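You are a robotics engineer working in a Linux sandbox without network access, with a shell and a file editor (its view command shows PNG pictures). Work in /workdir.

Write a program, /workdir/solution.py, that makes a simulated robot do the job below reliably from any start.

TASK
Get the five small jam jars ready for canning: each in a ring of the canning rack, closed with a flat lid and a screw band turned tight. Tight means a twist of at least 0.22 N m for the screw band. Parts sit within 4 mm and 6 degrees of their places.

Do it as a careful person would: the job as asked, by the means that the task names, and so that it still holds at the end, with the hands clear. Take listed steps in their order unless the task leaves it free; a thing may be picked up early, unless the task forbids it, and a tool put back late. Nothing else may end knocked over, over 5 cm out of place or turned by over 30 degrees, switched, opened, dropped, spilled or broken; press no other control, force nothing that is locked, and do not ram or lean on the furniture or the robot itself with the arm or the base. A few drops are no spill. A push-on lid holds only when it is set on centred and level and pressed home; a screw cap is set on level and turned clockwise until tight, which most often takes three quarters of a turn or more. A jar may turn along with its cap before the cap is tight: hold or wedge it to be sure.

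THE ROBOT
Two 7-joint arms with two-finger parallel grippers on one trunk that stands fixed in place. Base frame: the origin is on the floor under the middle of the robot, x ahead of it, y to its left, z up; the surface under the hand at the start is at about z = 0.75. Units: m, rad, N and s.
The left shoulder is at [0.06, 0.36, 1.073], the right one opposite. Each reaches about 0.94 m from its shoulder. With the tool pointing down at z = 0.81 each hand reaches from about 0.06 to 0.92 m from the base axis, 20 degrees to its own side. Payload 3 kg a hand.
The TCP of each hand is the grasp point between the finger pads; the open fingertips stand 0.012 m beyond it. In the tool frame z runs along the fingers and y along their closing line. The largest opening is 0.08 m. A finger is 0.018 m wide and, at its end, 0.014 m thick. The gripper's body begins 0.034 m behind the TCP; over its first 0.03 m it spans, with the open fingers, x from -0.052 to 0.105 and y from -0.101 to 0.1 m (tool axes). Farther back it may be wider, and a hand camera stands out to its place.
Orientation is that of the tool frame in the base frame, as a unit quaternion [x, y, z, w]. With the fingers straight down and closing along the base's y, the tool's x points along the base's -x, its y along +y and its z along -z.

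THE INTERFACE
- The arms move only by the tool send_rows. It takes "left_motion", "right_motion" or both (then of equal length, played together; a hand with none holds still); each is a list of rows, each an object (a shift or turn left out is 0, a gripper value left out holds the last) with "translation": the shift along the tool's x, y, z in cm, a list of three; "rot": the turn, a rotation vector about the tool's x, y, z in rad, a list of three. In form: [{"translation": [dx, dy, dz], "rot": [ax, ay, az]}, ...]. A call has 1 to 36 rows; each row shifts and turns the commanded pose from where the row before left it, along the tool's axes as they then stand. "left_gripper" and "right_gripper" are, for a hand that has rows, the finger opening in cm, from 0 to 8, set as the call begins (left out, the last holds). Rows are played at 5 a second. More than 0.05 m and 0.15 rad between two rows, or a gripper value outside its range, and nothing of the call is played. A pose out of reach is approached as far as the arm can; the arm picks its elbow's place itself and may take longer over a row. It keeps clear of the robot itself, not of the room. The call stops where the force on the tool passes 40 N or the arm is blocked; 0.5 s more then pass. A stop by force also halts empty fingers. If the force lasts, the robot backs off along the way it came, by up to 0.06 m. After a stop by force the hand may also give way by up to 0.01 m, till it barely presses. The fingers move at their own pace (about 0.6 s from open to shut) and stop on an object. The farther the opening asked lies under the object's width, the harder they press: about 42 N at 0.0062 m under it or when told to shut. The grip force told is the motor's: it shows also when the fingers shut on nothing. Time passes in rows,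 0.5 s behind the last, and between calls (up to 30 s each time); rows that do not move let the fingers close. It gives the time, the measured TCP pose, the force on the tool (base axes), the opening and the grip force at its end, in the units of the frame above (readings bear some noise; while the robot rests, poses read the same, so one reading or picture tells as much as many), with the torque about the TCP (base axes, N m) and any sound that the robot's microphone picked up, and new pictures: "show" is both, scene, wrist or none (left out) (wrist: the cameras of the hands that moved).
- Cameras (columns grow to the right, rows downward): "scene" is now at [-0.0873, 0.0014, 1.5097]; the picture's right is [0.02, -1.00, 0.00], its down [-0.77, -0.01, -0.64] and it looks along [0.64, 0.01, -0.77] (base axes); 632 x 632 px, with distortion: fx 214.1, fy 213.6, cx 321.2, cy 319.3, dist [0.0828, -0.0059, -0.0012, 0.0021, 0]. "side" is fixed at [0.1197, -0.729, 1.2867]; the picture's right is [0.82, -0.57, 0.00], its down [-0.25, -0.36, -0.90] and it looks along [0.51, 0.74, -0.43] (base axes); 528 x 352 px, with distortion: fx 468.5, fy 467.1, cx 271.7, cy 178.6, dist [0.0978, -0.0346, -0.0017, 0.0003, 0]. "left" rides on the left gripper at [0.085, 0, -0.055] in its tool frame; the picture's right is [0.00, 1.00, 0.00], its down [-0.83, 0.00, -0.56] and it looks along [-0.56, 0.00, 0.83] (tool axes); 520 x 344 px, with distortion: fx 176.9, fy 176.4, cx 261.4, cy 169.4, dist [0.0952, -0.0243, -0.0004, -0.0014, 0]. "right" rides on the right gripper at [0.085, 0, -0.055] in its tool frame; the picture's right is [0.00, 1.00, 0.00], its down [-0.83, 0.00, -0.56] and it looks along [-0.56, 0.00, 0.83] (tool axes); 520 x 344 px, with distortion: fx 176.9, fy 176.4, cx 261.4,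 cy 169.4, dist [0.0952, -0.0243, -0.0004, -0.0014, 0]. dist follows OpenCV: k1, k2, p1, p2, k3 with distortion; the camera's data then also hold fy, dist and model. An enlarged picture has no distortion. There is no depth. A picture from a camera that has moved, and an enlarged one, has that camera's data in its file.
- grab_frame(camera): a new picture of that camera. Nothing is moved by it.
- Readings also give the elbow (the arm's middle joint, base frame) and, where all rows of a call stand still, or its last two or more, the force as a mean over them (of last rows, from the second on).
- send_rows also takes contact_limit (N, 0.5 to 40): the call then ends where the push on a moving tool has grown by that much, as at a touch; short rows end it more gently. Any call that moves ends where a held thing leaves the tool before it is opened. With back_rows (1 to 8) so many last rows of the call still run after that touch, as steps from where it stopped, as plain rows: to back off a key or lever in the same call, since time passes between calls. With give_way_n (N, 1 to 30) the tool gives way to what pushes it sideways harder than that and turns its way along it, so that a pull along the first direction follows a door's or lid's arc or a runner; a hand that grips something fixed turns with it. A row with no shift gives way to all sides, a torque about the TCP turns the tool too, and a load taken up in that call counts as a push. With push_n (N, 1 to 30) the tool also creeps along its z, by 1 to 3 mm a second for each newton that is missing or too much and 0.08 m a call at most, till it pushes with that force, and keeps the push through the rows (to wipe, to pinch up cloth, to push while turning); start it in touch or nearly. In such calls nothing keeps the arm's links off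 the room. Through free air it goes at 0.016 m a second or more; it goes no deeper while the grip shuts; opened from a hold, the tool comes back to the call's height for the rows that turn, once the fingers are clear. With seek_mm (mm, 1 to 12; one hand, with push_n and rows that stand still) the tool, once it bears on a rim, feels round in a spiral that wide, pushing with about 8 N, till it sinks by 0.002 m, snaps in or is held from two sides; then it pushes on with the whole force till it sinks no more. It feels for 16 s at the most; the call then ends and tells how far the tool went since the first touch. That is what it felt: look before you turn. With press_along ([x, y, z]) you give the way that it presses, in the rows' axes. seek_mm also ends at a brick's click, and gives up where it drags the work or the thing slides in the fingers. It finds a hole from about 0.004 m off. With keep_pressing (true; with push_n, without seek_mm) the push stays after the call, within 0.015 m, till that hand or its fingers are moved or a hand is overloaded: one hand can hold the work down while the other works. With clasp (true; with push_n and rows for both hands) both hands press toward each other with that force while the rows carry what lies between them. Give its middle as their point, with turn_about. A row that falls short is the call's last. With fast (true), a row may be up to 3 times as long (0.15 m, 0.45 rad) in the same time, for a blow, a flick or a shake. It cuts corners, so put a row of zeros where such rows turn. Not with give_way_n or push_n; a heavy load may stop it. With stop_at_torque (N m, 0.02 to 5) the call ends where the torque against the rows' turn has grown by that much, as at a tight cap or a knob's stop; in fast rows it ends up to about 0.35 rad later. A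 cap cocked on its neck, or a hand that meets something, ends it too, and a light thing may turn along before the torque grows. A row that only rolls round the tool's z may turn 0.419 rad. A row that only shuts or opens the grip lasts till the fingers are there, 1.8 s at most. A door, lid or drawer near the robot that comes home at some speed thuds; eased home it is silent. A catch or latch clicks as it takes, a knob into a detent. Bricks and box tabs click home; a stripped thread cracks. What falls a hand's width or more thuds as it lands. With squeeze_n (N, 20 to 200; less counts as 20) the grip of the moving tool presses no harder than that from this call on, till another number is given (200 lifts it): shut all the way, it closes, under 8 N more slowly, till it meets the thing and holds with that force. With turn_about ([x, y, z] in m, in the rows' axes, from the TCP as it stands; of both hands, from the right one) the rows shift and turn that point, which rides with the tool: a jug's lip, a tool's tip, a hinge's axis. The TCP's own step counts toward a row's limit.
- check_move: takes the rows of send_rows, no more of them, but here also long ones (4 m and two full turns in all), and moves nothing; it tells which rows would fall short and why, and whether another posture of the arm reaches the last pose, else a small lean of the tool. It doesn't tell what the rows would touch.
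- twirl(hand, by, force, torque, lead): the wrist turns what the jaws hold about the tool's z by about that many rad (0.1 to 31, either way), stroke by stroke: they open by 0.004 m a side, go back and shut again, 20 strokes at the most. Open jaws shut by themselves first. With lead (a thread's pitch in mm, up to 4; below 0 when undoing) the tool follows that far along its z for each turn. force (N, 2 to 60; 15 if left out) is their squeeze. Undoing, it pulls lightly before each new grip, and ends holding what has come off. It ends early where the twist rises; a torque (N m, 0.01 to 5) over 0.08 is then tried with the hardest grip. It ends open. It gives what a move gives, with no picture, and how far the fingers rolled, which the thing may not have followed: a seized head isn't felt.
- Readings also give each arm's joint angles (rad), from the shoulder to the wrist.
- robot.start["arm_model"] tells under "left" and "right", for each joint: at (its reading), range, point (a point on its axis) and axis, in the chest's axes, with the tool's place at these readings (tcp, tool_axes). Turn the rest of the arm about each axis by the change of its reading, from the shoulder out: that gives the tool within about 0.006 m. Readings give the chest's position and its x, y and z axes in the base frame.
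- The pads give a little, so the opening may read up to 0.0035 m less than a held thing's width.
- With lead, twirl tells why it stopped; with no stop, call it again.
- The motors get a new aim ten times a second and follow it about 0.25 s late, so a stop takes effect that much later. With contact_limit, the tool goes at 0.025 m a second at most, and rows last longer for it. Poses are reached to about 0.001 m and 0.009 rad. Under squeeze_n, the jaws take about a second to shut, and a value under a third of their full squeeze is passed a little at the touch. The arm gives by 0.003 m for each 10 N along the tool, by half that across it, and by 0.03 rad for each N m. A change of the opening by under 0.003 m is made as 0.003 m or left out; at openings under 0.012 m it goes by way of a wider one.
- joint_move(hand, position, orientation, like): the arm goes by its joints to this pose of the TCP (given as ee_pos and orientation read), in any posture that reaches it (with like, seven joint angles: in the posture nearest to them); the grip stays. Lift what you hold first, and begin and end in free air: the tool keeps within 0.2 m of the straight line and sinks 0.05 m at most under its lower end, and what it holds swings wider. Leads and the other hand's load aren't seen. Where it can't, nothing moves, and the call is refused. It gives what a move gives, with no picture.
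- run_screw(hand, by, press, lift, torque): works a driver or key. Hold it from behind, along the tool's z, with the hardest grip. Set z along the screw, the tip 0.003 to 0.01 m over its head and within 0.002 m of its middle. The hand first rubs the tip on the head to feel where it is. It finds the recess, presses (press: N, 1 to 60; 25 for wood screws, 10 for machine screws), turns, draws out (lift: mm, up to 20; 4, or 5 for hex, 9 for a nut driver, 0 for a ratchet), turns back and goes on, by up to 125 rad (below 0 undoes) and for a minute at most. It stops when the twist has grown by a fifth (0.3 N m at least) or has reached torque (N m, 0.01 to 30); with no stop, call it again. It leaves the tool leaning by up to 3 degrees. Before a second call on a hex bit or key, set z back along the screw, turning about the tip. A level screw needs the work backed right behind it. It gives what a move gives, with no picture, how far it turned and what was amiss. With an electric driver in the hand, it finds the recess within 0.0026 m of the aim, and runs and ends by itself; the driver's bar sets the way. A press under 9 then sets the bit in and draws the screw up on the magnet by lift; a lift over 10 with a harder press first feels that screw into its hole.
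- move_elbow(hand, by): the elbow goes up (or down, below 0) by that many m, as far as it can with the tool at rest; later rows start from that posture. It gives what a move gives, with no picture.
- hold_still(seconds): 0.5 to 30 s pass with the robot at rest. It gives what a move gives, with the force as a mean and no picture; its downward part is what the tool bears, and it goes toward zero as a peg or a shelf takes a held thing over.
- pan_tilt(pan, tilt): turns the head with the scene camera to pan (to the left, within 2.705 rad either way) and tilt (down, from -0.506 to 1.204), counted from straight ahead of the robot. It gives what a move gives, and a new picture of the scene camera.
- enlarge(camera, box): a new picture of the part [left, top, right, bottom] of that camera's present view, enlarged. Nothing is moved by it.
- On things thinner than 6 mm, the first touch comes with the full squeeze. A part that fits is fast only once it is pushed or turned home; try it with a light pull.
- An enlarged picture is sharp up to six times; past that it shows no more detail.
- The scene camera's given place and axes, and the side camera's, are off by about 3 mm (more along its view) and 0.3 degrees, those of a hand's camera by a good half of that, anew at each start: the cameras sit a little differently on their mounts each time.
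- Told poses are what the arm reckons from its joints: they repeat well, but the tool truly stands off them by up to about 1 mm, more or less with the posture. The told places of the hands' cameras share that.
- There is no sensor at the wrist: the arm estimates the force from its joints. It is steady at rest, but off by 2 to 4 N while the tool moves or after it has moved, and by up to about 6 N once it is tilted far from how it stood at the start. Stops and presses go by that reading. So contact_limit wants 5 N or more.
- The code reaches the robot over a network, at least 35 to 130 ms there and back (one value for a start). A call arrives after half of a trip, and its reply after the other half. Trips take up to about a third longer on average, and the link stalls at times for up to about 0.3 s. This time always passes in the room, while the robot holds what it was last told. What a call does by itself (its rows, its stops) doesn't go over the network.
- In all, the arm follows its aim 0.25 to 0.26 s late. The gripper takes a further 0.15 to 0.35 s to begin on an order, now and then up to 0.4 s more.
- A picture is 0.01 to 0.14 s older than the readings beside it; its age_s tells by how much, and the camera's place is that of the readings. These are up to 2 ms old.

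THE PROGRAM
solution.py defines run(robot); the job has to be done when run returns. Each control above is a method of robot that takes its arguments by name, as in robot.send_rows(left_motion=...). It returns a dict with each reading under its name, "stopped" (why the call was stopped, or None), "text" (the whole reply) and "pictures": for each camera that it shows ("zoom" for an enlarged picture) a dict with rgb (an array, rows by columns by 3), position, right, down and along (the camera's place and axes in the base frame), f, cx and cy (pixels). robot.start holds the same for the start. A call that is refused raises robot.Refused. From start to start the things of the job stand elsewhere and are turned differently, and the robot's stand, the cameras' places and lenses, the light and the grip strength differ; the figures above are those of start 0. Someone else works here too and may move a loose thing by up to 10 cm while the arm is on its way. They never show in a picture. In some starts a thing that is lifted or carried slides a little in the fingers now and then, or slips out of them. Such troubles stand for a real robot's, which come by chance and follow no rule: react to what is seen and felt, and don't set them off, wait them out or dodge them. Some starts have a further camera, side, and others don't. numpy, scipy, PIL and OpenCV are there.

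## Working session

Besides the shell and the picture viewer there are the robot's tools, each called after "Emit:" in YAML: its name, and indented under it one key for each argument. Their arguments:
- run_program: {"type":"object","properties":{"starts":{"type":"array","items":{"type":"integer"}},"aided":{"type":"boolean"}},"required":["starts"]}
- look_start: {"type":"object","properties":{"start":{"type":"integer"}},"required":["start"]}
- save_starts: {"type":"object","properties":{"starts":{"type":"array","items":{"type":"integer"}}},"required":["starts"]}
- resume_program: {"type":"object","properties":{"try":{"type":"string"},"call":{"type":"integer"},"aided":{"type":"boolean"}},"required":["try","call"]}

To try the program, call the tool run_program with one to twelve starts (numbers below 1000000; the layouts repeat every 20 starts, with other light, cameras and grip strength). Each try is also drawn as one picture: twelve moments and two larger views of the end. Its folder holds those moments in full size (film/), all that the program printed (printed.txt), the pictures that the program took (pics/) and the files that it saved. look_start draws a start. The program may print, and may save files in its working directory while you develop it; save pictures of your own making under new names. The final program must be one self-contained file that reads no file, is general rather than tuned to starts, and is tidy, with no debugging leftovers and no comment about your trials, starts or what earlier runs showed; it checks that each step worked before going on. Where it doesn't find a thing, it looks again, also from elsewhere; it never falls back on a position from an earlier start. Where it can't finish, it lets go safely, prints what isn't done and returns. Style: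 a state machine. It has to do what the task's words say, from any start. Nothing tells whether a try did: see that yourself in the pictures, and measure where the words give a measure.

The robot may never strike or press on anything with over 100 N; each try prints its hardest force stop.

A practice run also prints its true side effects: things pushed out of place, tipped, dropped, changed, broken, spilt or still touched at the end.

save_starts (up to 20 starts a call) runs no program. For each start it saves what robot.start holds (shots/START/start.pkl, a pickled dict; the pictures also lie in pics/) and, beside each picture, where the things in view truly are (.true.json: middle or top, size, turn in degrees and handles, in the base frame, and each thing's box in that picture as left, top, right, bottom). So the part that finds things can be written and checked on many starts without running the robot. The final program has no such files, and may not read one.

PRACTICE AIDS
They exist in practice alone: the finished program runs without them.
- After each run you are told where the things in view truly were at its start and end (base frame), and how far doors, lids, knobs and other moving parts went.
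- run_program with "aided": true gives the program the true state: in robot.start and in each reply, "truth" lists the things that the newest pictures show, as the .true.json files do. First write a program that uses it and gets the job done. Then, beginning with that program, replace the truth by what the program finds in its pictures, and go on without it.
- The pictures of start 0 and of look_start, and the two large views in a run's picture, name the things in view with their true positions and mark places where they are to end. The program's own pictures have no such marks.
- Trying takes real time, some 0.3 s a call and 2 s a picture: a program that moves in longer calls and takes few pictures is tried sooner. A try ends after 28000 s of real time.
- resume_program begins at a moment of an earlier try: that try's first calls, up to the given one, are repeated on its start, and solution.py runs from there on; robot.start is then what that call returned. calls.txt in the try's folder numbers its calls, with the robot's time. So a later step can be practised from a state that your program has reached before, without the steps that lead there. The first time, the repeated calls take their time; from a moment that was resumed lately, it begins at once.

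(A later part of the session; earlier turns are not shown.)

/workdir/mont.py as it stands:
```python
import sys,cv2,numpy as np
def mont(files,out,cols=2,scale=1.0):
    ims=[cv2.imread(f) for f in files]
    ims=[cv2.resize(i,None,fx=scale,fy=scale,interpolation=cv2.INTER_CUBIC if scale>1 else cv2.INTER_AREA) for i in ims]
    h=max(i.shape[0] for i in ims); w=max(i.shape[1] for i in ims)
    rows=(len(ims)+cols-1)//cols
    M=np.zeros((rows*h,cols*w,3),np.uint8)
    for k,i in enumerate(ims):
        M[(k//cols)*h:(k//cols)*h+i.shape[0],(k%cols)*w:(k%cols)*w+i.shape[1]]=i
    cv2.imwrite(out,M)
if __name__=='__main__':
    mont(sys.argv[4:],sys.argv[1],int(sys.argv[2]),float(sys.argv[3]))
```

View /workdir/v/a.png

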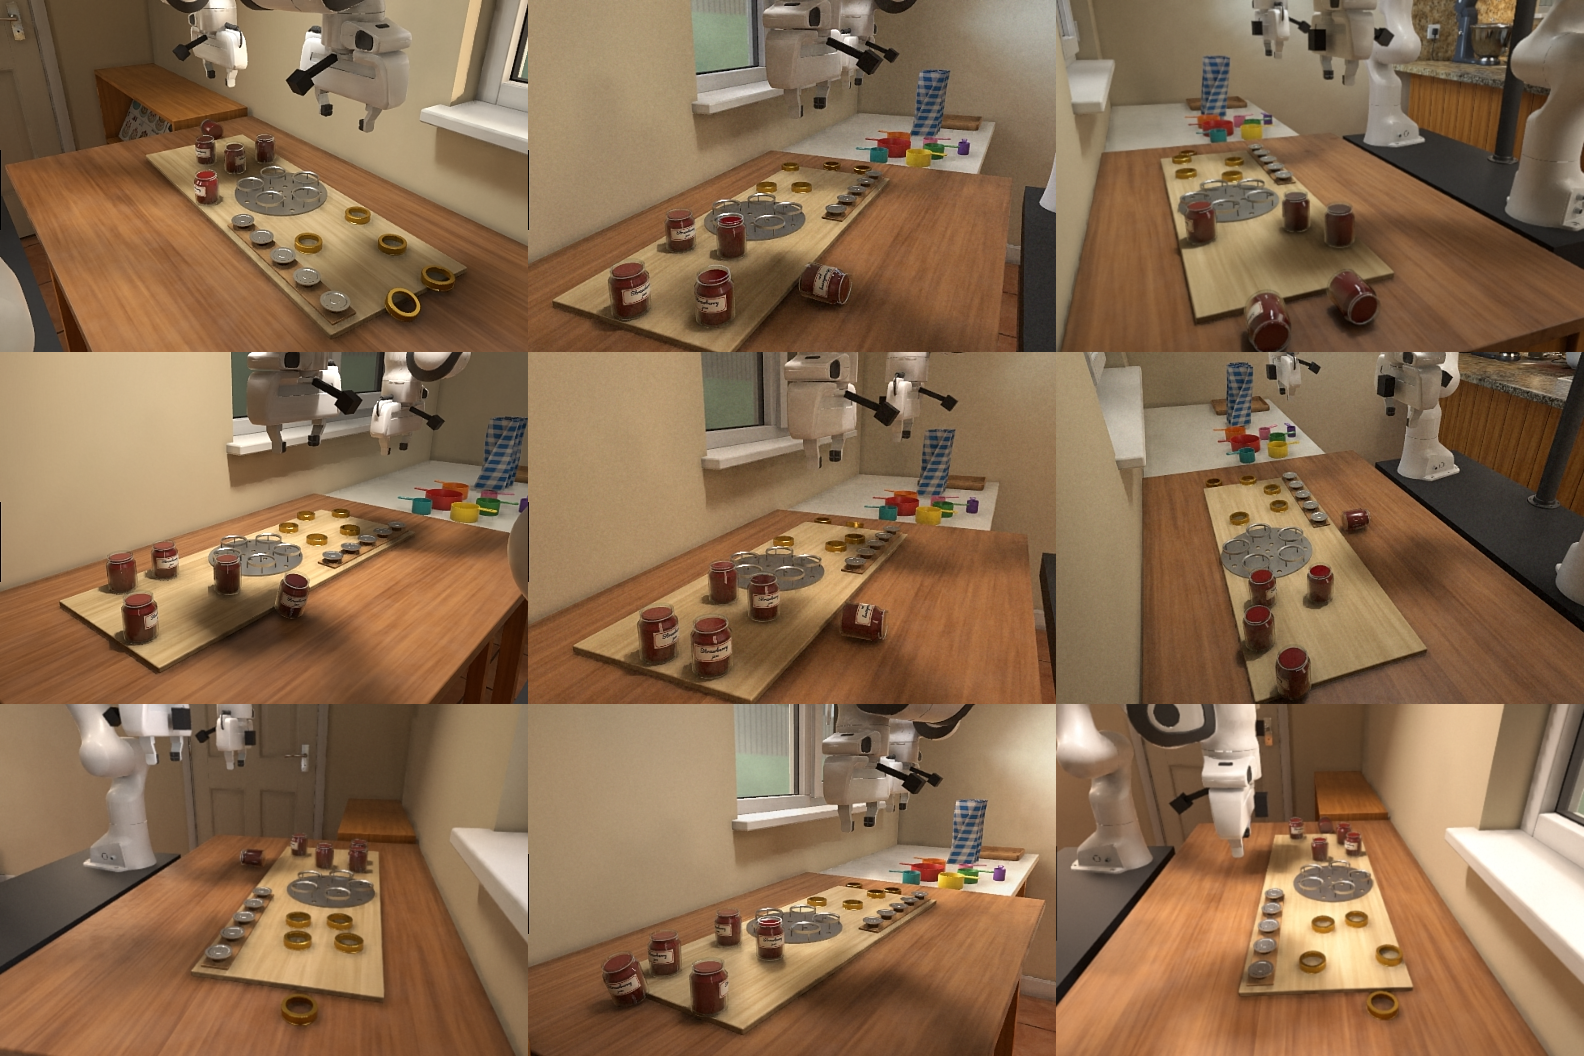

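```bash
cd /workdir; cat > lib0.py <<'E'
import numpy as np, json
from scipy.spatial.transform import Rotation as Rot
DOWN=np.diag([-1.,1.,-1.])
def Rz(a): return Rot.from_rotvec([0,0,a]).as_matrix()
def Ry(a): return Rot.from_rotvec([0,a,0]).as_matrix()
def Rx(a): return Rot.from_rotvec([a,0,0]).as_matrix()
class Bot:
    def __init__(s,robot):
        s.r=robot; s.last=robot.start
    def pose(s,h):
        return np.array(s.last[h+'_ee_pos']),Rot.from_quat(s.last[h+'_orientation']).as_matrix()
    def rows(s,p0,R0,p1,R1,step=0.045,rstep=0.14,n=None):
        rv=Rot.from_matrix(R0.T@R1).as_rotvec()
        if n is None: n=max(1,int(np.ceil(np.linalg.norm(p1-p0)/step)),int(np.ceil(np.linalg.norm(rv)/rstep)))
        out=[];R=R0
        for i in range(n):
            out.append({'translation':(R.T@(p1-p0)/n*100).tolist(),'rot':(rv/n).tolist()})
            R=R@Rot.from_rotvec(rv/n).as_matrix()
        return out
    def go(s,h,p,R=None,grip=None,step=0.045,rstep=0.14,**kw):
        p0,R0=s.pose(h)
        if R is None: R=R0
        rows=s.rows(p0,R0,np.array(p,float),R,step,rstep)
        while rows:
            a={h+'_motion':rows[:36]}; rows=rows[36:]
            if grip is not None: a[h+'_gripper']=grip
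            s.last=s.r.send_rows(**a,**kw)
            if s.last['stopped']: break
        q,Q=s.pose(h)
        print('go',h,np.round(p,4),'err mm',np.round((q-p)*1000,1),'deg',np.round(np.degrees(Rot.from_matrix(Q@R.T).as_rotvec()),2),'F',s.last[h+'_contact_force'],'T',s.last[h+'_torque'],'w',s.last[h+'_gripper_width'],s.last[h+'_gripper_force'],'t',s.last['time_s'],s.last['stopped'])
        return s.last
E
cat > solution.py <<'E'
import sys; sys.path.insert(0,'/workdir')
import numpy as np
from scipy.spatial.transform import Rotation as Rot
E
cat lib0.py >> solution.py
cat >> solution.py <<'E'
def run(robot):
    b=Bot(robot)
    print(robot.start.get('truth'))
    # camera straight down: tool pitched by 34 deg
    Rc=Ry(np.radians(34))@DOWN
    def camgo(h,c,R):
        b.go(h,np.array(c)-R@np.array([0.085,0,-0.055]),R)
    camgo('left',[0.707,0.088,1.0],Rc)
    r=robot.grab_frame(camera='left'); print(r['text']); print({k:v for k,v in r.items() if k not in('text','pictures')})
    r=robot.enlarge(camera='left',box=[160,70,360,270]); print(r['text']); print({k:(v.shape if k=='rgb' else v) for k,v in r['pictures']['zoom'].items()})
    camgo('left',[0.54,0.088,0.95],DOWN)
    r=robot.enlarge(camera='left',box=[160,100,360,240])
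    camgo('left',[0.62,0.55,0.95],DOWN)
    r=robot.enlarge(camera='left',box=[200,130,320,230])
    camgo('left',[0.52,0.357,0.95],DOWN)
    r=robot.enlarge(camera='left',box=[200,130,320,230])
    camgo('right',[0.46,-0.224,0.90],DOWN)
    r=robot.enlarge(camera='right',box=[200,120,320,220])
    camgo('right',[0.54,-0.352,0.91],DOWN)
    r=robot.enlarge(camera='right',box=[200,120,320,220])
    camgo('right',[0.52,-0.129,0.91],DOWN)
    r=robot.enlarge(camera='right',box=[200,120,320,220])
    r=robot.enlarge(camera='side',box=[200,200,290,260])
    r=robot.enlarge(camera='side',box=[230,150,340,230])
    r=robot.enlarge(camera='side',box=[180,160,240,215])
    r=robot.enlarge(camera='side',box=[370,255,470,330])
    r=robot.enlarge(camera='scene',box=[200,250,420,340]);print({k:(v.shape if k=='rgb' else v) for k,v in r['pictures']['zoom'].items()})
E
```

```text
(no output)
```

Emit:
run_program:
  starts: [0]
  aided: true

```text
start 0: the program ran to its end; ended at 15 s after 20 calls; force stops 0; side effects: none; picture: runs/002_start0/film.png
truly, at the start (base frame, m): canning rack middle [0.707, 0.088, 0.774], turned -92.0 degrees; small jam jar middle [0.788, 0.276, 0.799], turned 178.0 degrees; flat lid middle [0.547, 0.001, 0.781], turned -92.0 degrees; small jam jar middle [0.645, 0.357, 0.799], turned -65.0 degrees; flat lid middle [0.545, -0.074, 0.781], turned -92.0 degrees; small jam jar middle [0.765, 0.55, 0.777], turned 177.0 degrees; flat lid middle [0.542, -0.149, 0.781], turned -92.0 degrees; small jam jar middle [0.684, 0.266, 0.799], turned 35.0 degrees; flat lid middle [0.54, -0.224, 0.781], turned -92.0 degrees; small jam jar middle [0.542, 0.152, 0.799], turned -96.0 degrees; flat lid middle [0.537, -0.299, 0.781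], turned -92.0 degrees; screw band middle [0.776, -0.105, 0.769], turned -92.0 degrees; screw band middle [0.752, -0.225, 0.769], turned -2.0 degrees; screw band middle [0.637, -0.352, 0.766], turned 73.0 degrees; screw band middle [0.619, -0.129, 0.769], turned -158.0 degrees; screw band middle [0.737, -0.341, 0.769], turned -113.0 degrees
truly, at the end (base frame, m): canning rack middle [0.707, 0.088, 0.774], turned -92.0 degrees; small jam jar middle [0.788, 0.276, 0.799], turned 178.0 degrees; flat lid middle [0.547, 0.001, 0.781], turned -92.0 degrees; small jam jar middle [0.645, 0.357, 0.799], turned -65.0 degrees; flat lid middle [0.545, -0.074, 0.781], turned -92.0 degrees; small jam jar middle [0.765, 0.55, 0.777], turned 177.0 degrees; flat lid middle [0.542, -0.149, 0.781], turned -92.0 degrees; small jam jar middle [0.684, 0.266, 0.799], turned 35.0 degrees; flat lid middle [0.54, -0.224, 0.781], turned -92.0 degrees; small jam jar middle [0.542, 0.152, 0.799], turned -96.0 degrees; flat lid middle [0.537, -0.299, 0.781], turned -92.0 degrees; screw band middle [0.776, -0.105, 0.769], turned -92.0 degrees; screw band middle [0.752, -0.225, 0.769], turned -2.0 degrees; screw band middle [0.637, -0.352, 0.766], turned 73.0 degrees; screw band middle [0.619, -0.129, 0.769], turned -158.0 degrees; screw band middle [0.737, -0.341, 0.769], turned -113.0 degrees
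.048, 0.048, 0.004], 'yaw': -92.0, 'tilt': 0, 'foot_top_z': [0.779, 0.783]}, {'name': 'small jam jar', 'centre': [0.542, 0.152, 0.799], 'size': [0.056, 0.056, 0.074], 'yaw': -96.0, 'tilt': 0, 'foot_top_z': [0.762, 0.836]}, {'name': 'flat lid', 'centre': [0.537, -0.299, 0.781], 'size': [0.048, 0.048, 0.004], 'yaw': -92.0, 'tilt': 0, 'foot_top_z': [0.779, 0.783]}, {'name': 'screw band', 'centre': [0.776, -0.105, 0.769], 'size': [0.055, 0.055, 0.015], 'yaw': -92.0, 'tilt': 0, 'foot_top_z': [0.762, 0.777]}, {'name': 'screw band', 'centre': [0.752, -0.225, 0.769], 'size': [0.055, 0.055, 0.015], 'yaw': -2.0, 'tilt': 0, 'foot_top_z': [0.762, 0.777]}, {'name': 'screw band', 'centre': [0.637, -0.352, 0.766], 'size': [0.055, 0.055, 0.015], 'yaw': 73.0, 'tilt': 19, 'foot_top_z': [0.748, 0.784]}, {'name': 'screw band', 'centre': [0.619, -0.129, 0.769], 'size': [0.055, 0.055, 0.015], 'yaw': -158.0, 'tilt': 0, 'foot_top_z': [0.762, 0.777]}, {'name': 'screw band', 'centre': [0.737, -0.341, 0.769], 'size': [0.055, 0.055, 0.015], 'yaw': -113.0, 'tilt': 0, 'foot_top_z': [0.762, 0.777]}]}
1.77 times; it has an f, cx and cy of its own
{'position': array([0.6739, 0.1239, 1.0171]), 'right': array([0.0021, 1.    , 0.0016]), 'down': array([ 0.9917, -0.0023,  0.1282]), 'along': array([ 0.1282,  0.0014, -0.9917]), 'f': 313.9, 'cx': 261.9, 'cy': 172.1, 'age_s': 0.109, 'rgb': (347, 520, 3)}
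go left [0.625 0.088 0.895] err mm [ 0.3  0.7 -0.1] deg [0.   0.11 0.34] F [-1.5, 0.0, -2.6] T [-0.11, -0.13, 0.05] w 0.0799 0.1 t 4.2 None
go left [0.705 0.55  0.895] err mm [ 2.3 -1.8 -0.5] deg [-0.23 -0.23 -0.23] F [-1.7, 1.7, -0.2] T [-0.15, -0.04, 0.0] w 0.0799 0.1 t 7.8 None
go left [0.605 0.357 0.895] err mm [-0.2  1.8 -0.4] deg [0.   0.23 0.  ] F [0.0, -0.6, -0.5] T [0.01, 0.01, 0.03] w 0.0799 0.1 t 10.1 None
go right [ 0.545 -0.224  0.845] err mm [-0.7  0.6 -0.6] deg [0. 0. 0.] F [-1.0, 1.7, -0.9] T [-0.26, 0.09, 0.14] w 0.0799 0.1 t 11.8 None
go right [ 0.625 -0.352  0.855] err mm [0.5 0.  0.3] deg [0.23 0.11 0.11] F [0.9, 2.9, 0.3] T [-0.27, 0.33, 0.1] w 0.0799 0.0 t 13.2 None
go right [ 0.605 -0.129  0.855] err mm [ 0.6 -0.1 -1.2] deg [-0.34  0.11 -0.11] F [0.3, 1.2, -1.0] T [-0.11, 0.26, -0.02] w 0.0799 0.1 t 15.1 None
{'position': array([-8.7300e-02,  1.4000e-03,  1.5097e+00]), 'right': array([ 0.0181, -0.9998,  0.    ]), 'down': array([-0.7698, -0.0139, -0.6382]), 'along': array([ 0.6381,  0.0116, -0.7699]), 'f': 628.0, 'cx': 347.7, 'cy': 386.4, 'age_s': 0.09, 'rgb': (632, 632, 3)}
```

```bash
cd /workdir; ls -R runs/002_start0 | head -70; cut -c1-400 runs/002_start0/printed.txt | head -60; cat runs/002_start0/calls.txt | cut -c1-200
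```

```text
runs/002_start0:
calls.txt
film
film.png
pics
printed.txt
solution.py

runs/002_start0/film:
00_0s.png
01_0s.png
02_8s.png
03_8s.png
04_8s.png
05_8s.png
06_13s.png
07_13s.png
08_13s.png
09_13s.png
10_15s.png
11_15s.png

runs/002_start0/pics:
000_left.json
000_left.png
000_right.json
000_right.png
000_scene.json
000_scene.png
000_side.json
000_side.png
002_left.json
002_left.png
003_zoom.json
003_zoom.png
005_zoom.json
005_zoom.png
008_zoom.json
008_zoom.png
010_zoom.json
010_zoom.png
012_zoom.json
012_zoom.png
015_zoom.json
015_zoom.png
017_zoom.json
017_zoom.png
018_zoom.json
018_zoom.png
019_zoom.json
019_zoom.png
020_zoom.json
020_zoom.png
021_zoom.json
021_zoom.png
022_zoom.json
022_zoom.png
[{'name': 'canning rack', 'centre': [0.707, 0.088, 0.774], 'size': [0.224, 0.224, 0.025], 'yaw': -92.0, 'tilt': 0, 'foot_top_z': [0.762, 0.787]}, {'name': 'small jam jar', 'centre': [0.788, 0.276, 0.799], 'size': [0.056, 0.056, 0.074], 'yaw': 178.0, 'tilt': 0, 'foot_top_z': [0.762, 0.836]}, {'name': 'flat lid', 'centre': [0.547, 0.001, 0.781], 'size': [0.048, 0.048, 0.004], 'yaw': -92.0, 'tilt': 0
go left [0.7467 0.088  0.9069] err mm [-22.2  35.3  23.2] deg [ 0.11 -7.18 -0.03] F [0.2, 0.3, -2.2] T [-0.14, 0.2, 0.09] w 0.0799 0.0 t 2.2 None
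taken
{'stopped': None, 'taken': '', 'truth': [{'name': 'canning rack', 'centre': [0.707, 0.088, 0.774], 'size': [0.224, 0.224, 0.025], 'yaw': -92.0, 'tilt': 0, 'foot_top_z': [0.762, 0.787]}, {'name': 'small jam jar', 'centre': [0.788, 0.276, 0.799], 'size': [0.056, 0.056, 0.074], 'yaw': 178.0, 'tilt': 0, 'foot_top_z': [0.762, 0.836]}, {'name': 'flat lid', 'centre': [0.547, 0.001, 0.781], 'size': [0.048
1.77 times; it has an f, cx and cy of its own
{'position': array([0.6739, 0.1239, 1.0171]), 'right': array([0.0021, 1.    , 0.0016]), 'down': array([ 0.9917, -0.0023,  0.1282]), 'along': array([ 0.1282,  0.0014, -0.9917]), 'f': 313.9, 'cx': 261.9, 'cy': 172.1, 'age_s': 0.109, 'rgb': (347, 520, 3)}
go left [0.625 0.088 0.895] err mm [ 0.3  0.7 -0.1] deg [0.   0.11 0.34] F [-1.5, 0.0, -2.6] T [-0.11, -0.13, 0.05] w 0.0799 0.1 t 4.2 None
go left [0.705 0.55  0.895] err mm [ 2.3 -1.8 -0.5] deg [-0.23 -0.23 -0.23] F [-1.7, 1.7, -0.2] T [-0.15, -0.04, 0.0] w 0.0799 0.1 t 7.8 None
go left [0.605 0.357 0.895] err mm [-0.2  1.8 -0.4] deg [0.   0.23 0.  ] F [0.0, -0.6, -0.5] T [0.01, 0.01, 0.03] w 0.0799 0.1 t 10.1 None
go right [ 0.545 -0.224  0.845] err mm [-0.7  0.6 -0.6] deg [0. 0. 0.] F [-1.0, 1.7, -0.9] T [-0.26, 0.09, 0.14] w 0.0799 0.1 t 11.8 None
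go right [ 0.625 -0.352  0.855] err mm [0.5 0.  0.3] deg [0.23 0.11 0.11] F [0.9, 2.9, 0.3] T [-0.27, 0.33, 0.1] w 0.0799 0.0 t 13.2 None
go right [ 0.605 -0.129  0.855] err mm [ 0.6 -0.1 -1.2] deg [-0.34  0.11 -0.11] F [0.3, 1.2, -1.0] T [-0.11, 0.26, -0.02] w 0.0799 0.1 t 15.1 None
{'position': array([-8.7300e-02,  1.4000e-03,  1.5097e+00]), 'right': array([ 0.0181, -0.9998,  0.    ]), 'down': array([-0.7698, -0.0139, -0.6382]), 'along': array([ 0.6381,  0.0116, -0.7699]), 'f': 628.0, 'cx': 347.7, 'cy': 386.4, 'age_s': 0.09, 'rgb': (632, 632, 3)}
1 2.2 s send_rows
2 2.3 s grab_frame
3 2.3 s enlarge
4 4.2 s send_rows
5 4.2 s enlarge
6 7.8 s send_rows
7 7.8 s enlarge
8 10.1 s send_rows
9 10.2 s enlarge
10 11.8 s send_rows
11 11.8 s enlarge
12 13.2 s send_rows
13 13.2 s enlarge
14 15.1 s send_rows
15 15.1 s enlarge
16 15.2 s enlarge
17 15.2 s enlarge
18 15.3 s enlarge
19 15.4 s enlarge
20 15.4 s enlarge
```

```bash
cd /workdir; python3 mont.py v/a.png 3 1.0 runs/002_start0/pics/0{02_left,03_zoom,05_zoom,08_zoom,10_zoom,12_zoom,15_zoom,17_zoom,18_zoom,19_zoom,20_zoom,21_zoom}.png
```

```text
(no output)
```

View /workdir/v/a.png

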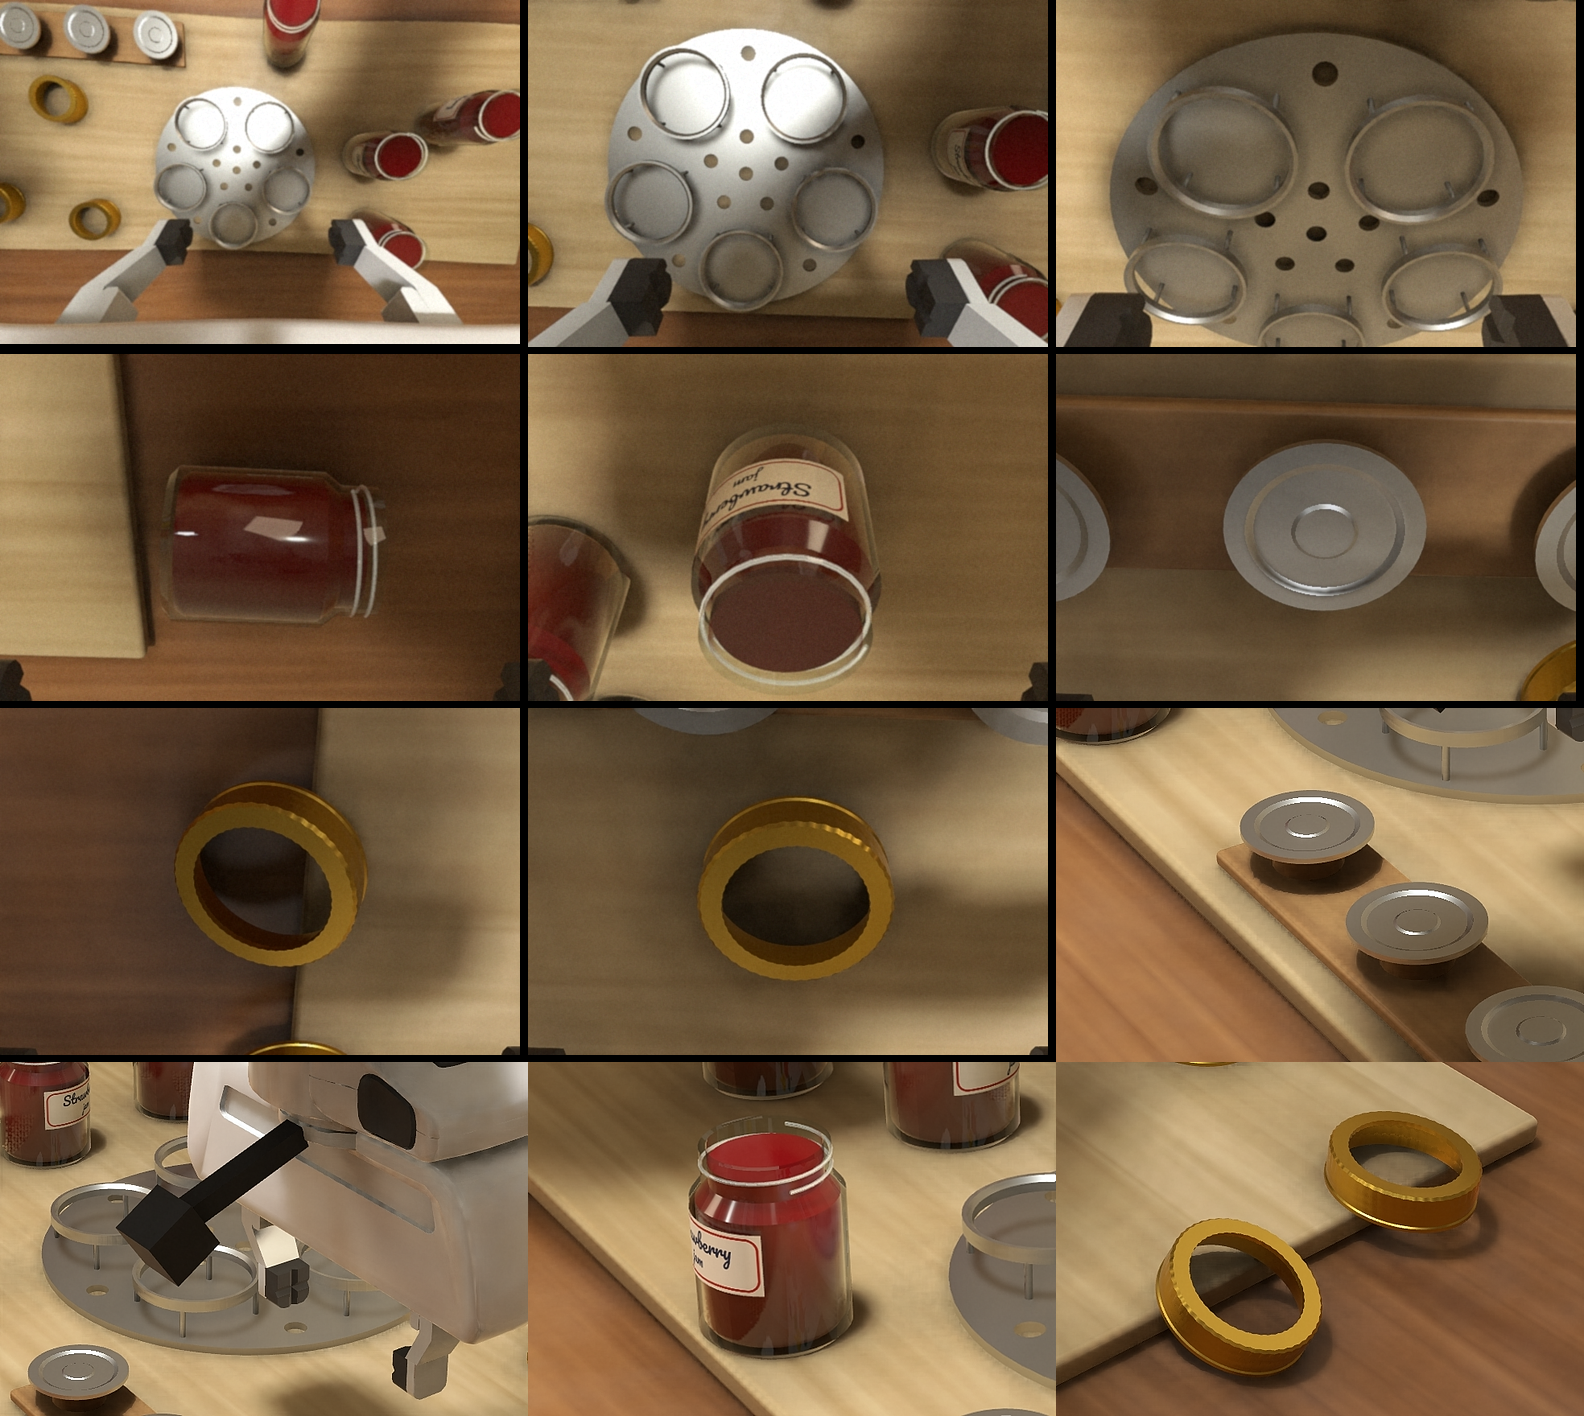

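```bash
cd /workdir; cat lib0.py > solution.py
cat >> solution.py <<'E'
def run(robot):
    b=Bot(robot)
    T=robot.start['truth']
    def near(name,xy): 
        return np.array(min([t for t in T if t['name']==name],key=lambda t:np.hypot(t['centre'][0]-xy[0],t['centre'][1]-xy[1]))['centre'])
    def show(h,tag=''):
        L=b.last; print(tag,L[h+'_ee_pos'],L[h+'_orientation'],'F',L[h+'_contact_force'],'T',L[h+'_torque'],'w',L[h+'_gripper_width'],L[h+'_gripper_force'],L['time_s'],L['stopped'])
    def rows(h,rr,tag='',**kw):
        b.last=robot.send_rows(**{h+'_motion':rr},**kw); show(h,tag)
    Z={'translation':[0,0,0]}
    j=near('small jam jar',(0.51,0.265))
    b.go('right',[0.45,-0.3,0.95],DOWN)
    b.go('left',[j[0],j[1],0.90],DOWN)
    for i in range(2): rows('left',[Z],'zero')
    for i in range(4): rows('left',[{'translation':[0.05,0,0]}],'+.5mm')
    for i in range(4): rows('left',[{'translation':[-0.05,0,0]}],'-.5mm')
    for i in range(2): b.go('left',[j[0],j[1],0.90],DOWN)
    b.go('left',[j[0],j[1],0.812],DOWN,step=0.02)
    rows('left',[Z],'grip',left_gripper=0,squeeze_n=40); print(b.last['text'])
    b.go('left',[j[0],j[1],0.84],DOWN,step=0.02)
    b.last=robot.hold_still(seconds=1); show('left','hold')
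    robot.grab_frame(camera='left')
    W=np.array([0.40,0.0])
    b.go('left',[0.40,j[1],0.84],DOWN)
    b.go('left',[*W,0.81],DOWN)
    b.go('left',[*W,0.795],DOWN,step=0.002,contact_limit=6); print(b.last['text'])
    rows('left',[Z],'open',left_gripper=8)
    b.go('left',[*W,0.90],DOWN)
    b.go('left',[0.40,0.33,0.92],DOWN)
    l=near('flat lid',(0.54,-0.24))
    b.go('right',[l[0],l[1],0.84],DOWN,grip=6.2)
    b.go('right',[l[0],l[1],0.787],DOWN,step=0.02)
    robot.grab_frame(camera='right')
    rows('right',[Z],'grip',right_gripper=0,squeeze_n=20)
    b.go('right',[l[0],l[1],0.86],DOWN,step=0.02)
    robot.enlarge(camera='right',box=[170,170,350,290])
    b.go('right',[*W,0.86],DOWN)
    b.go('right',[*W,0.84],DOWN,step=0.01)
    robot.enlarge(camera='right',box=[170,170,350,290])
    b.go('right',[*W,0.828],DOWN,step=0.001,contact_limit=5)
    robot.enlarge(camera='right',box=[170,170,350,290])
    rows('right',[Z],'open',right_gripper=7)
    b.go('right',[*W,0.87],DOWN,step=0.02)
    robot.enlarge(camera='right',box=[170,120,350,240])
    n=near('screw band',(0.646,-0.201))
    b.go('right',[n[0],n[1],0.87],DOWN)
    b.go('right',[n[0],n[1],0.777],DOWN,step=0.02)
    rows('right',[Z],'grip',right_gripper=0,squeeze_n=40)
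    b.go('right',[n[0],n[1],0.86],DOWN,step=0.02)
    robot.enlarge(camera='right',box=[170,170,350,290])
    b.go('right',[*W,0.86],DOWN)
    b.go('right',[*W,0.85],DOWN,step=0.01)
    robot.enlarge(camera='right',box=[170,170,350,290])
    b.go('right',[*W,0.82],DOWN,step=0.001,contact_limit=6)
    robot.enlarge(camera='right',box=[170,170,350,290])
    robot.grab_frame(camera='side')
E
```

```text
(no output)
```

Emit:
run_program:
  starts: [5]
  aided: true

```text
start 5: the program ran to its end; ended at 59 s after 50 calls; force stops 0; side effects: jam band4 is still touched; picture: runs/003_start5/film.png
truly, at the start (base frame, m): canning rack middle [0.693, 0.004, 0.774], turned -89.0 degrees; small jam jar middle [0.775, 0.172, 0.799], turned 1.0 degrees; flat lid middle [0.538, -0.09, 0.781], turned -89.0 degrees; small jam jar middle [0.756, 0.276, 0.799], turned 161.0 degrees; flat lid middle [0.539, -0.165, 0.781], turned -89.0 degrees; small jam jar middle [0.51, 0.265, 0.799], turned 22.0 degrees; flat lid middle [0.54, -0.24, 0.781], turned -89.0 degrees; small jam jar middle [0.624, 0.17, 0.799], turned 154.0 degrees; flat lid middle [0.541, -0.315, 0.781], turned -89.0 degrees; small jam jar middle [0.632, 0.385, 0.799], turned -147.0 degrees; flat lid middle [0.542, -0.39, 0.781], turned -89.0 degrees; screw band middle [0.771, -0.185, 0.769], turned -89.0 degrees; screw band middle [0.785, -0.288, 0.769], turned 97.0 degrees; screw band middle [0.644, -0.465, 0.757], turned 154.0 degrees; screw band middle [0.646, -0.201, 0.769], turned 32.0 degrees; screw band middle [0.696, -0.375, 0.769], turned -8.0 degrees
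truly, at the end (base frame, m): canning rack middle [0.693, 0.004, 0.774], turned -89.0 degrees; small jam jar middle [0.775, 0.172, 0.799], turned 1.0 degrees; flat lid middle [0.538, -0.09, 0.781], turned -89.0 degrees; small jam jar middle [0.756, 0.276, 0.799], turned 161.0 degrees; flat lid middle [0.539, -0.165, 0.781], turned -89.0 degrees; small jam jar middle [0.4, 0.0, 0.787], turned 22.0 degrees; flat lid middle [0.401, 0.0, 0.824], turned -89.0 degrees; small jam jar middle [0.624, 0.17, 0.799], turned 154.0 degrees; flat lid middle [0.541, -0.315, 0.781], turned -89.0 degrees; small jam jar middle [0.632, 0.385, 0.799], turned -147.0 degrees; flat lid middle [0.542, -0.39, 0.781], turned -89.0 degrees; screw band middle [0.771, -0.185, 0.769], turned -89.0 degrees; screw band middle [0.785, -0.288, 0.769], turned 97.0 degrees; screw band middle [0.644, -0.465, 0.757], turned 154.0 degrees; screw band middle [0.4, 0.0, 0.827], turned 34.0 degrees; screw band middle [0.696, -0.375, 0.769], turned -8.0 degrees
24  0.84] err mm [0.3 0.2 0. ] deg [-0.11  0.23  0.11] F [-1.5, -1.4, 0.5] T [0.2, -0.17, -0.09] w 0.0621 0.0 t 31.4 None
go right [ 0.54  -0.24   0.787] err mm [-0.5 -0.2  0.1] deg [0.   0.   0.11] F [-0.2, -1.0, 0.4] T [0.4, 0.02, 0.11] w 0.0621 0.1 t 32.7 None
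grip [0.5394, -0.2403, 0.7871] [0.003, 1.0, 0.0, 0.0] F [0.0, 0.1, -0.3] T [0.26, 0.06, 0.13] w 0.0467 21.3 34.8 None
go right [ 0.54 -0.24  0.86] err mm [-0.2 -0.5 -0.6] deg [ 0.   -0.11  0.34] F [-0.4, -0.2, 1.0] T [0.19, -0.16, -0.03] w 0.0467 20.8 t 36.2 None
go right [0.4  0.   0.86] err mm [0.4 1.4 0.4] deg [ 0.    0.   -0.23] F [1.0, -1.3, -0.3] T [0.24, -0.05, -0.04] w 0.0467 21.4 t 38.4 None
go right [0.4  0.   0.84] err mm [ 0.8 -0.9  0.5] deg [ 0.    0.   -0.11] F [-0.2, -0.5, 0.1] T [-0.02, 0.04, 0.09] w 0.0467 20.9 t 39.6 None
go right [0.4   0.    0.828] err mm [ 0.1 -0.1  8.3] deg [ 0.    0.   -0.11] F [-0.6, -0.9, 0.1] T [0.1, -0.07, 0.01] w 0.0467 21.3 t 41.7 stopped in row 6 (right hand): the force on the tool changed by as much as was asked; the commanded pose now lies on the row's line, as far along as the tool got
open [0.4001, -0.0001, 0.8364] [0.001, 1.0, 0.0, 0.0] F [-0.5, -0.9, 0.1] T [0.09, -0.07, 0.0] w 0.0698 0.1 43.3 None
go right [0.4  0.   0.87] err mm [ 0.3 -0.7  0.2] deg [0.11 0.   0.34] F [-1.2, -1.1, -0.8] T [0.14, -0.04, -0.06] w 0.0698 0.1 t 44.3 None
go right [ 0.646 -0.201  0.87 ] err mm [-0.9 -0.4 -0.3] deg [ 0.11 -0.11  0.11] F [-0.7, -0.1, 0.5] T [0.22, 0.06, 0.13] w 0.0698 0.1 t 46.7 None
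go right [ 0.646 -0.201  0.777] err mm [ 0.5  0.8 -0.1] deg [ 0.   -0.11  0.  ] F [-0.6, -0.9, -0.3] T [0.18, -0.14, 0.14] w 0.0698 0.0 t 48.4 None
grip [0.6464, -0.2004, 0.7769] [0.0, 1.0, 0.0, 0.001] F [-0.9, -1.2, 0.3] T [0.22, -0.16, 0.16] w 0.0534 20.7 50.1 None
go right [ 0.646 -0.201  0.86 ] err mm [-0.5 -0.2 -0.2] deg [ 0.   -0.11  0.  ] F [0.4, -1.0, -1.4] T [0.27, 0.05, 0.07] w 0.0534 21.0 t 51.8 None
go right [0.4  0.   0.86] err mm [0.7 0.3 1.2] deg [ 0.    0.11 -0.34] F [0.3, -1.3, 0.2] T [0.45, 0.1, -0.02] w 0.0531 20.6 t 54.2 None
go right [0.4  0.   0.85] err mm [ 0.8  0.5 -0.2] deg [0.   0.11 0.34] F [0.0, -0.7, 0.0] T [0.21, 0.01, 0.23] w 0.0531 20.3 t 55.2 None
go right [0.4  0.   0.82] err mm [ 0.2 -0.4 18.6] deg [0.   0.11 0.34] F [-0.7, -1.6, 0.9] T [0.26, 0.13, 0.08] w 0.0531 20.1 t 58.8 stopped in row 14 (right hand): the force on the tool changed by as much as was asked; the commanded pose now lies on the row's line, as far along as the tool got
```

```bash
cd /workdir; d=$(ls -d runs/* | tail -1); cut -c1-250 $d/printed.txt | grep -v '^\(right\|chest\|head\|left_joint\|left_elb\)'; ls $d/pics/*.png; python3 mont.py v/a.png 3 1.0 $(ls $d/pics/*.png | tail -n +5)
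```

```text
go right [ 0.45 -0.3   0.95] err mm [-0.3  0.4 -0.3] deg [ 0.   -0.23  0.  ] F [1.0, -0.1, -0.2] T [0.24, 0.11, 0.13] w 0.08 0.0 t 1.6 None
go left [0.51  0.265 0.9  ] err mm [-0.2  0.1  0.2] deg [0. 0. 0.] F [0.4, 0.5, -0.1] T [-0.08, 0.06, 0.09] w 0.08 0.0 t 3.6 None
zero [0.5098, 0.2651, 0.9002] [0.0, 1.0, 0.0, 0.0] F [0.4, 0.4, -0.2] T [-0.08, 0.06, 0.08] w 0.08 0.0 4.5 None
zero [0.5099, 0.265, 0.9002] [0.0, 1.0, 0.0, 0.0] F [0.3, 0.4, -0.2] T [-0.07, 0.05, 0.09] w 0.08 0.1 5.3 None
+.5mm [0.5098, 0.265, 0.9002] [0.0, 1.0, 0.0, 0.0] F [0.3, 0.4, -0.2] T [-0.08, 0.06, 0.08] w 0.08 0.0 6.1 None
+.5mm [0.509, 0.2651, 0.9003] [0.0, 1.0, 0.0, 0.0] F [0.4, 0.5, -0.4] T [0.0, 0.05, 0.1] w 0.08 0.0 7.0 None
+.5mm [0.5091, 0.2651, 0.9003] [0.0, 1.0, 0.0, 0.0] F [0.5, 0.5, -0.4] T [0.0, 0.06, 0.09] w 0.08 0.1 7.8 None
+.5mm [0.5078, 0.2652, 0.9004] [0.0, 1.0, 0.0, 0.0] F [0.4, 0.2, 0.2] T [0.07, 0.06, 0.07] w 0.08 0.1 8.7 None
-.5mm [0.5088, 0.265, 0.9003] [0.0, 1.0, 0.0, 0.0] F [0.6, 0.6, 0.0] T [-0.05, 0.09, 0.08] w 0.08 0.1 9.6 None
-.5mm [0.5084, 0.2651, 0.9004] [0.0, 1.0, 0.0, 0.0] F [0.2, 0.5, -0.2] T [-0.04, 0.06, 0.09] w 0.08 0.1 10.4 None
-.5mm [0.5094, 0.265, 0.9006] [0.0, 1.0, 0.0, 0.0] F [0.3, 0.3, -0.4] T [-0.08, 0.1, 0.05] w 0.08 0.0 11.2 None
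-.5mm [0.5094, 0.265, 0.9005] [0.0, 1.0, 0.0, 0.0] F [0.3, 0.3, -0.4] T [-0.08, 0.1, 0.04] w 0.08 0.1 12.1 None
go left [0.51  0.265 0.9  ] err mm [ 0.7  0.  -0.6] deg [0. 0. 0.] F [0.0, 0.0, -0.7] T [-0.05, 0.08, 0.12] w 0.08 0.1 t 12.9 None
go left [0.51  0.265 0.9  ] err mm [-0.5  0.   0.1] deg [0. 0. 0.] F [-0.1, 0.2, -1.3] T [-0.04, 0.09, 0.01] w 0.08 0.2 t 13.8 None
go left [0.51  0.265 0.812] err mm [ 0.2 -0.5 -0.1] deg [0. 0. 0.] F [-0.5, -0.5, 0.9] T [0.05, 0.09, 0.17] w 0.08 0.0 t 15.4 None
grip [0.5102, 0.2646, 0.8121] [0.0, 1.0, -0.001, 0.0] F [-0.5, -0.3, 0.8] T [0.06, 0.05, 0.16] w 0.0557 21.0 17.2 None
time_s: 17.2
left_ee_pos: [0.5102, 0.2646, 0.8121]
left_orientation: [0.0, 1.0, -0.001, 0.0]
left_contact_force: [-0.5, -0.3, 0.8]
left_mean force: [-0.42, -0.33, 0.88]
left_torque: [0.06, 0.05, 0.16]
left_gripper_width: 0.0557
left_gripper_force: 21.0
left joints allow a turn about the tool's z of: [4.538, -2.618]
go left [0.51  0.265 0.84 ] err mm [ 0.   0.8 -0.3] deg [-0.11  0.    0.  ] F [1.3, -0.4, -3.9] T [0.09, 0.19, -0.14] w 0.0557 21.3 t 18.3 None
hold [0.5101, 0.2657, 0.8399] [0.0, 1.0, -0.001, 0.0] F [1.2, -0.5, -3.5] T [0.1, 0.2, -0.15] w 0.0557 20.6 19.9 None
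go left [0.4   0.265 0.84 ] err mm [-0.1  0.  -0.3] deg [0.34 0.11 0.11] F [0.5, 1.4, -1.1] T [-0.05, 0.06, -0.01] w 0.0557 21.2 t 21.3 None
go left [0.4  0.   0.81] err mm [-0.4 -0.1  0.8] deg [-0.23 -0.23 -0.34] F [-0.1, -0.3, -1.8] T [-0.12, 0.06, -0.13] w 0.0557 21.4 t 23.2 None
go left [0.4   0.    0.795] err mm [-0.1 -0.3  5.4] deg [0.11 0.23 0.11] F [-0.3, -1.4, -2.7] T [0.04, 0.04, -0.05] w 0.0557 20.7 t 25.4 stopped in row 8 (left hand): the force on the tool changed by as much as was asked; the commanded pose now lies 
time_s: 25.4
left_ee_pos: [0.3999, -0.0003, 0.8004]
left_orientation: [-0.001, 1.0, 0.001, -0.002]
left_contact_force: [-0.3, -1.4, -2.7]
left_torque: [0.04, 0.04, -0.05]
left_gripper_width: 0.0557
left_gripper_force: 20.7
left joints allow a turn about the tool's z of: [5.236, -1.92]
stopped in row 8 (left hand): the force on the tool changed by as much as was asked; the commanded pose now lies on the row's line, as far along as the tool got
open [0.4001, -0.0004, 0.8005] [-0.001, 1.0, 0.001, -0.001] F [-0.3, -1.5, -0.4] T [0.04, 0.06, -0.03] w 0.0797 0.0 26.5 None
go left [0.4 0.  0.9] err mm [-1.2  0.1  0.2] deg [-0.11 -0.11  0.  ] F [0.6, -0.3, -0.4] T [-0.05, 0.11, -0.16] w 0.0797 0.0 t 27.7 None
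go left [0.4  0.33 0.92] err mm [ 0.4 -0.5  0.2] deg [-0.34 -0.11 -0.11] F [1.1, 0.3, -1.1] T [-0.06, 0.09, -0.06] w 0.0797 0.0 t 30.0 None
go right [ 0.54 -0.24  0.84] err mm [0.3 0.2 0. ] deg [-0.11  0.23  0.11] F [-1.5, -1.4, 0.5] T [0.2, -0.17, -0.09] w 0.0621 0.0 t 31.4 None
go right [ 0.54  -0.24   0.787] err mm [-0.5 -0.2  0.1] deg [0.   0.   0.11] F [-0.2, -1.0, 0.4] T [0.4, 0.02, 0.11] w 0.0621 0.1 t 32.7 None
grip [0.5394, -0.2403, 0.7871] [0.003, 1.0, 0.0, 0.0] F [0.0, 0.1, -0.3] T [0.26, 0.06, 0.13] w 0.0467 21.3 34.8 None
go right [ 0.54 -0.24  0.86] err mm [-0.2 -0.5 -0.6] deg [ 0.   -0.11  0.34] F [-0.4, -0.2, 1.0] T [0.19, -0.16, -0.03] w 0.0467 20.8 t 36.2 None
go right [0.4  0.   0.86] err mm [0.4 1.4 0.4] deg [ 0.    0.   -0.23] F [1.0, -1.3, -0.3] T [0.24, -0.05, -0.04] w 0.0467 21.4 t 38.4 None
go right [0.4  0.   0.84] err mm [ 0.8 -0.9  0.5] deg [ 0.    0.   -0.11] F [-0.2, -0.5, 0.1] T [-0.02, 0.04, 0.09] w 0.0467 20.9 t 39.6 None
go right [0.4   0.    0.828] err mm [ 0.1 -0.1  8.3] deg [ 0.    0.   -0.11] F [-0.6, -0.9, 0.1] T [0.1, -0.07, 0.01] w 0.0467 21.3 t 41.7 stopped in row 6 (right hand): the force on the tool changed by as much as was asked; the commanded pose now li
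open [0.4001, -0.0001, 0.8364] [0.001, 1.0, 0.0, 0.0] F [-0.5, -0.9, 0.1] T [0.09, -0.07, 0.0] w 0.0698 0.1 43.3 None
go right [0.4  0.   0.87] err mm [ 0.3 -0.7  0.2] deg [0.11 0.   0.34] F [-1.2, -1.1, -0.8] T [0.14, -0.04, -0.06] w 0.0698 0.1 t 44.3 None
go right [ 0.646 -0.201  0.87 ] err mm [-0.9 -0.4 -0.3] deg [ 0.11 -0.11  0.11] F [-0.7, -0.1, 0.5] T [0.22, 0.06, 0.13] w 0.0698 0.1 t 46.7 None
go right [ 0.646 -0.201  0.777] err mm [ 0.5  0.8 -0.1] deg [ 0.   -0.11  0.  ] F [-0.6, -0.9, -0.3] T [0.18, -0.14, 0.14] w 0.0698 0.0 t 48.4 None
grip [0.6464, -0.2004, 0.7769] [0.0, 1.0, 0.0, 0.001] F [-0.9, -1.2, 0.3] T [0.22, -0.16, 0.16] w 0.0534 20.7 50.1 None
go right [ 0.646 -0.201  0.86 ] err mm [-0.5 -0.2 -0.2] deg [ 0.   -0.11  0.  ] F [0.4, -1.0, -1.4] T [0.27, 0.05, 0.07] w 0.0534 21.0 t 51.8 None
go right [0.4  0.   0.86] err mm [0.7 0.3 1.2] deg [ 0.    0.11 -0.34] F [0.3, -1.3, 0.2] T [0.45, 0.1, -0.02] w 0.0531 20.6 t 54.2 None
go right [0.4  0.   0.85] err mm [ 0.8  0.5 -0.2] deg [0.   0.11 0.34] F [0.0, -0.7, 0.0] T [0.21, 0.01, 0.23] w 0.0531 20.3 t 55.2 None
go right [0.4  0.   0.82] err mm [ 0.2 -0.4 18.6] deg [0.   0.11 0.34] F [-0.7, -1.6, 0.9] T [0.26, 0.13, 0.08] w 0.0531 20.1 t 58.8 stopped in row 14 (right hand): the force on the tool changed by as much as was asked; the commanded pose now lies on
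runs/003_start5/pics/000_left.png
runs/003_start5/pics/000_right.png
runs/003_start5/pics/000_scene.png
runs/003_start5/pics/000_side.png
runs/003_start5/pics/022_left.png
runs/003_start5/pics/034_right.png
runs/003_start5/pics/037_zoom.png
runs/003_start5/pics/041_zoom.png
runs/003_start5/pics/043_zoom.png
runs/003_start5/pics/047_zoom.png
runs/003_start5/pics/053_zoom.png
runs/003_start5/pics/057_zoom.png
runs/003_start5/pics/059_zoom.png
runs/003_start5/pics/060_side.png
```

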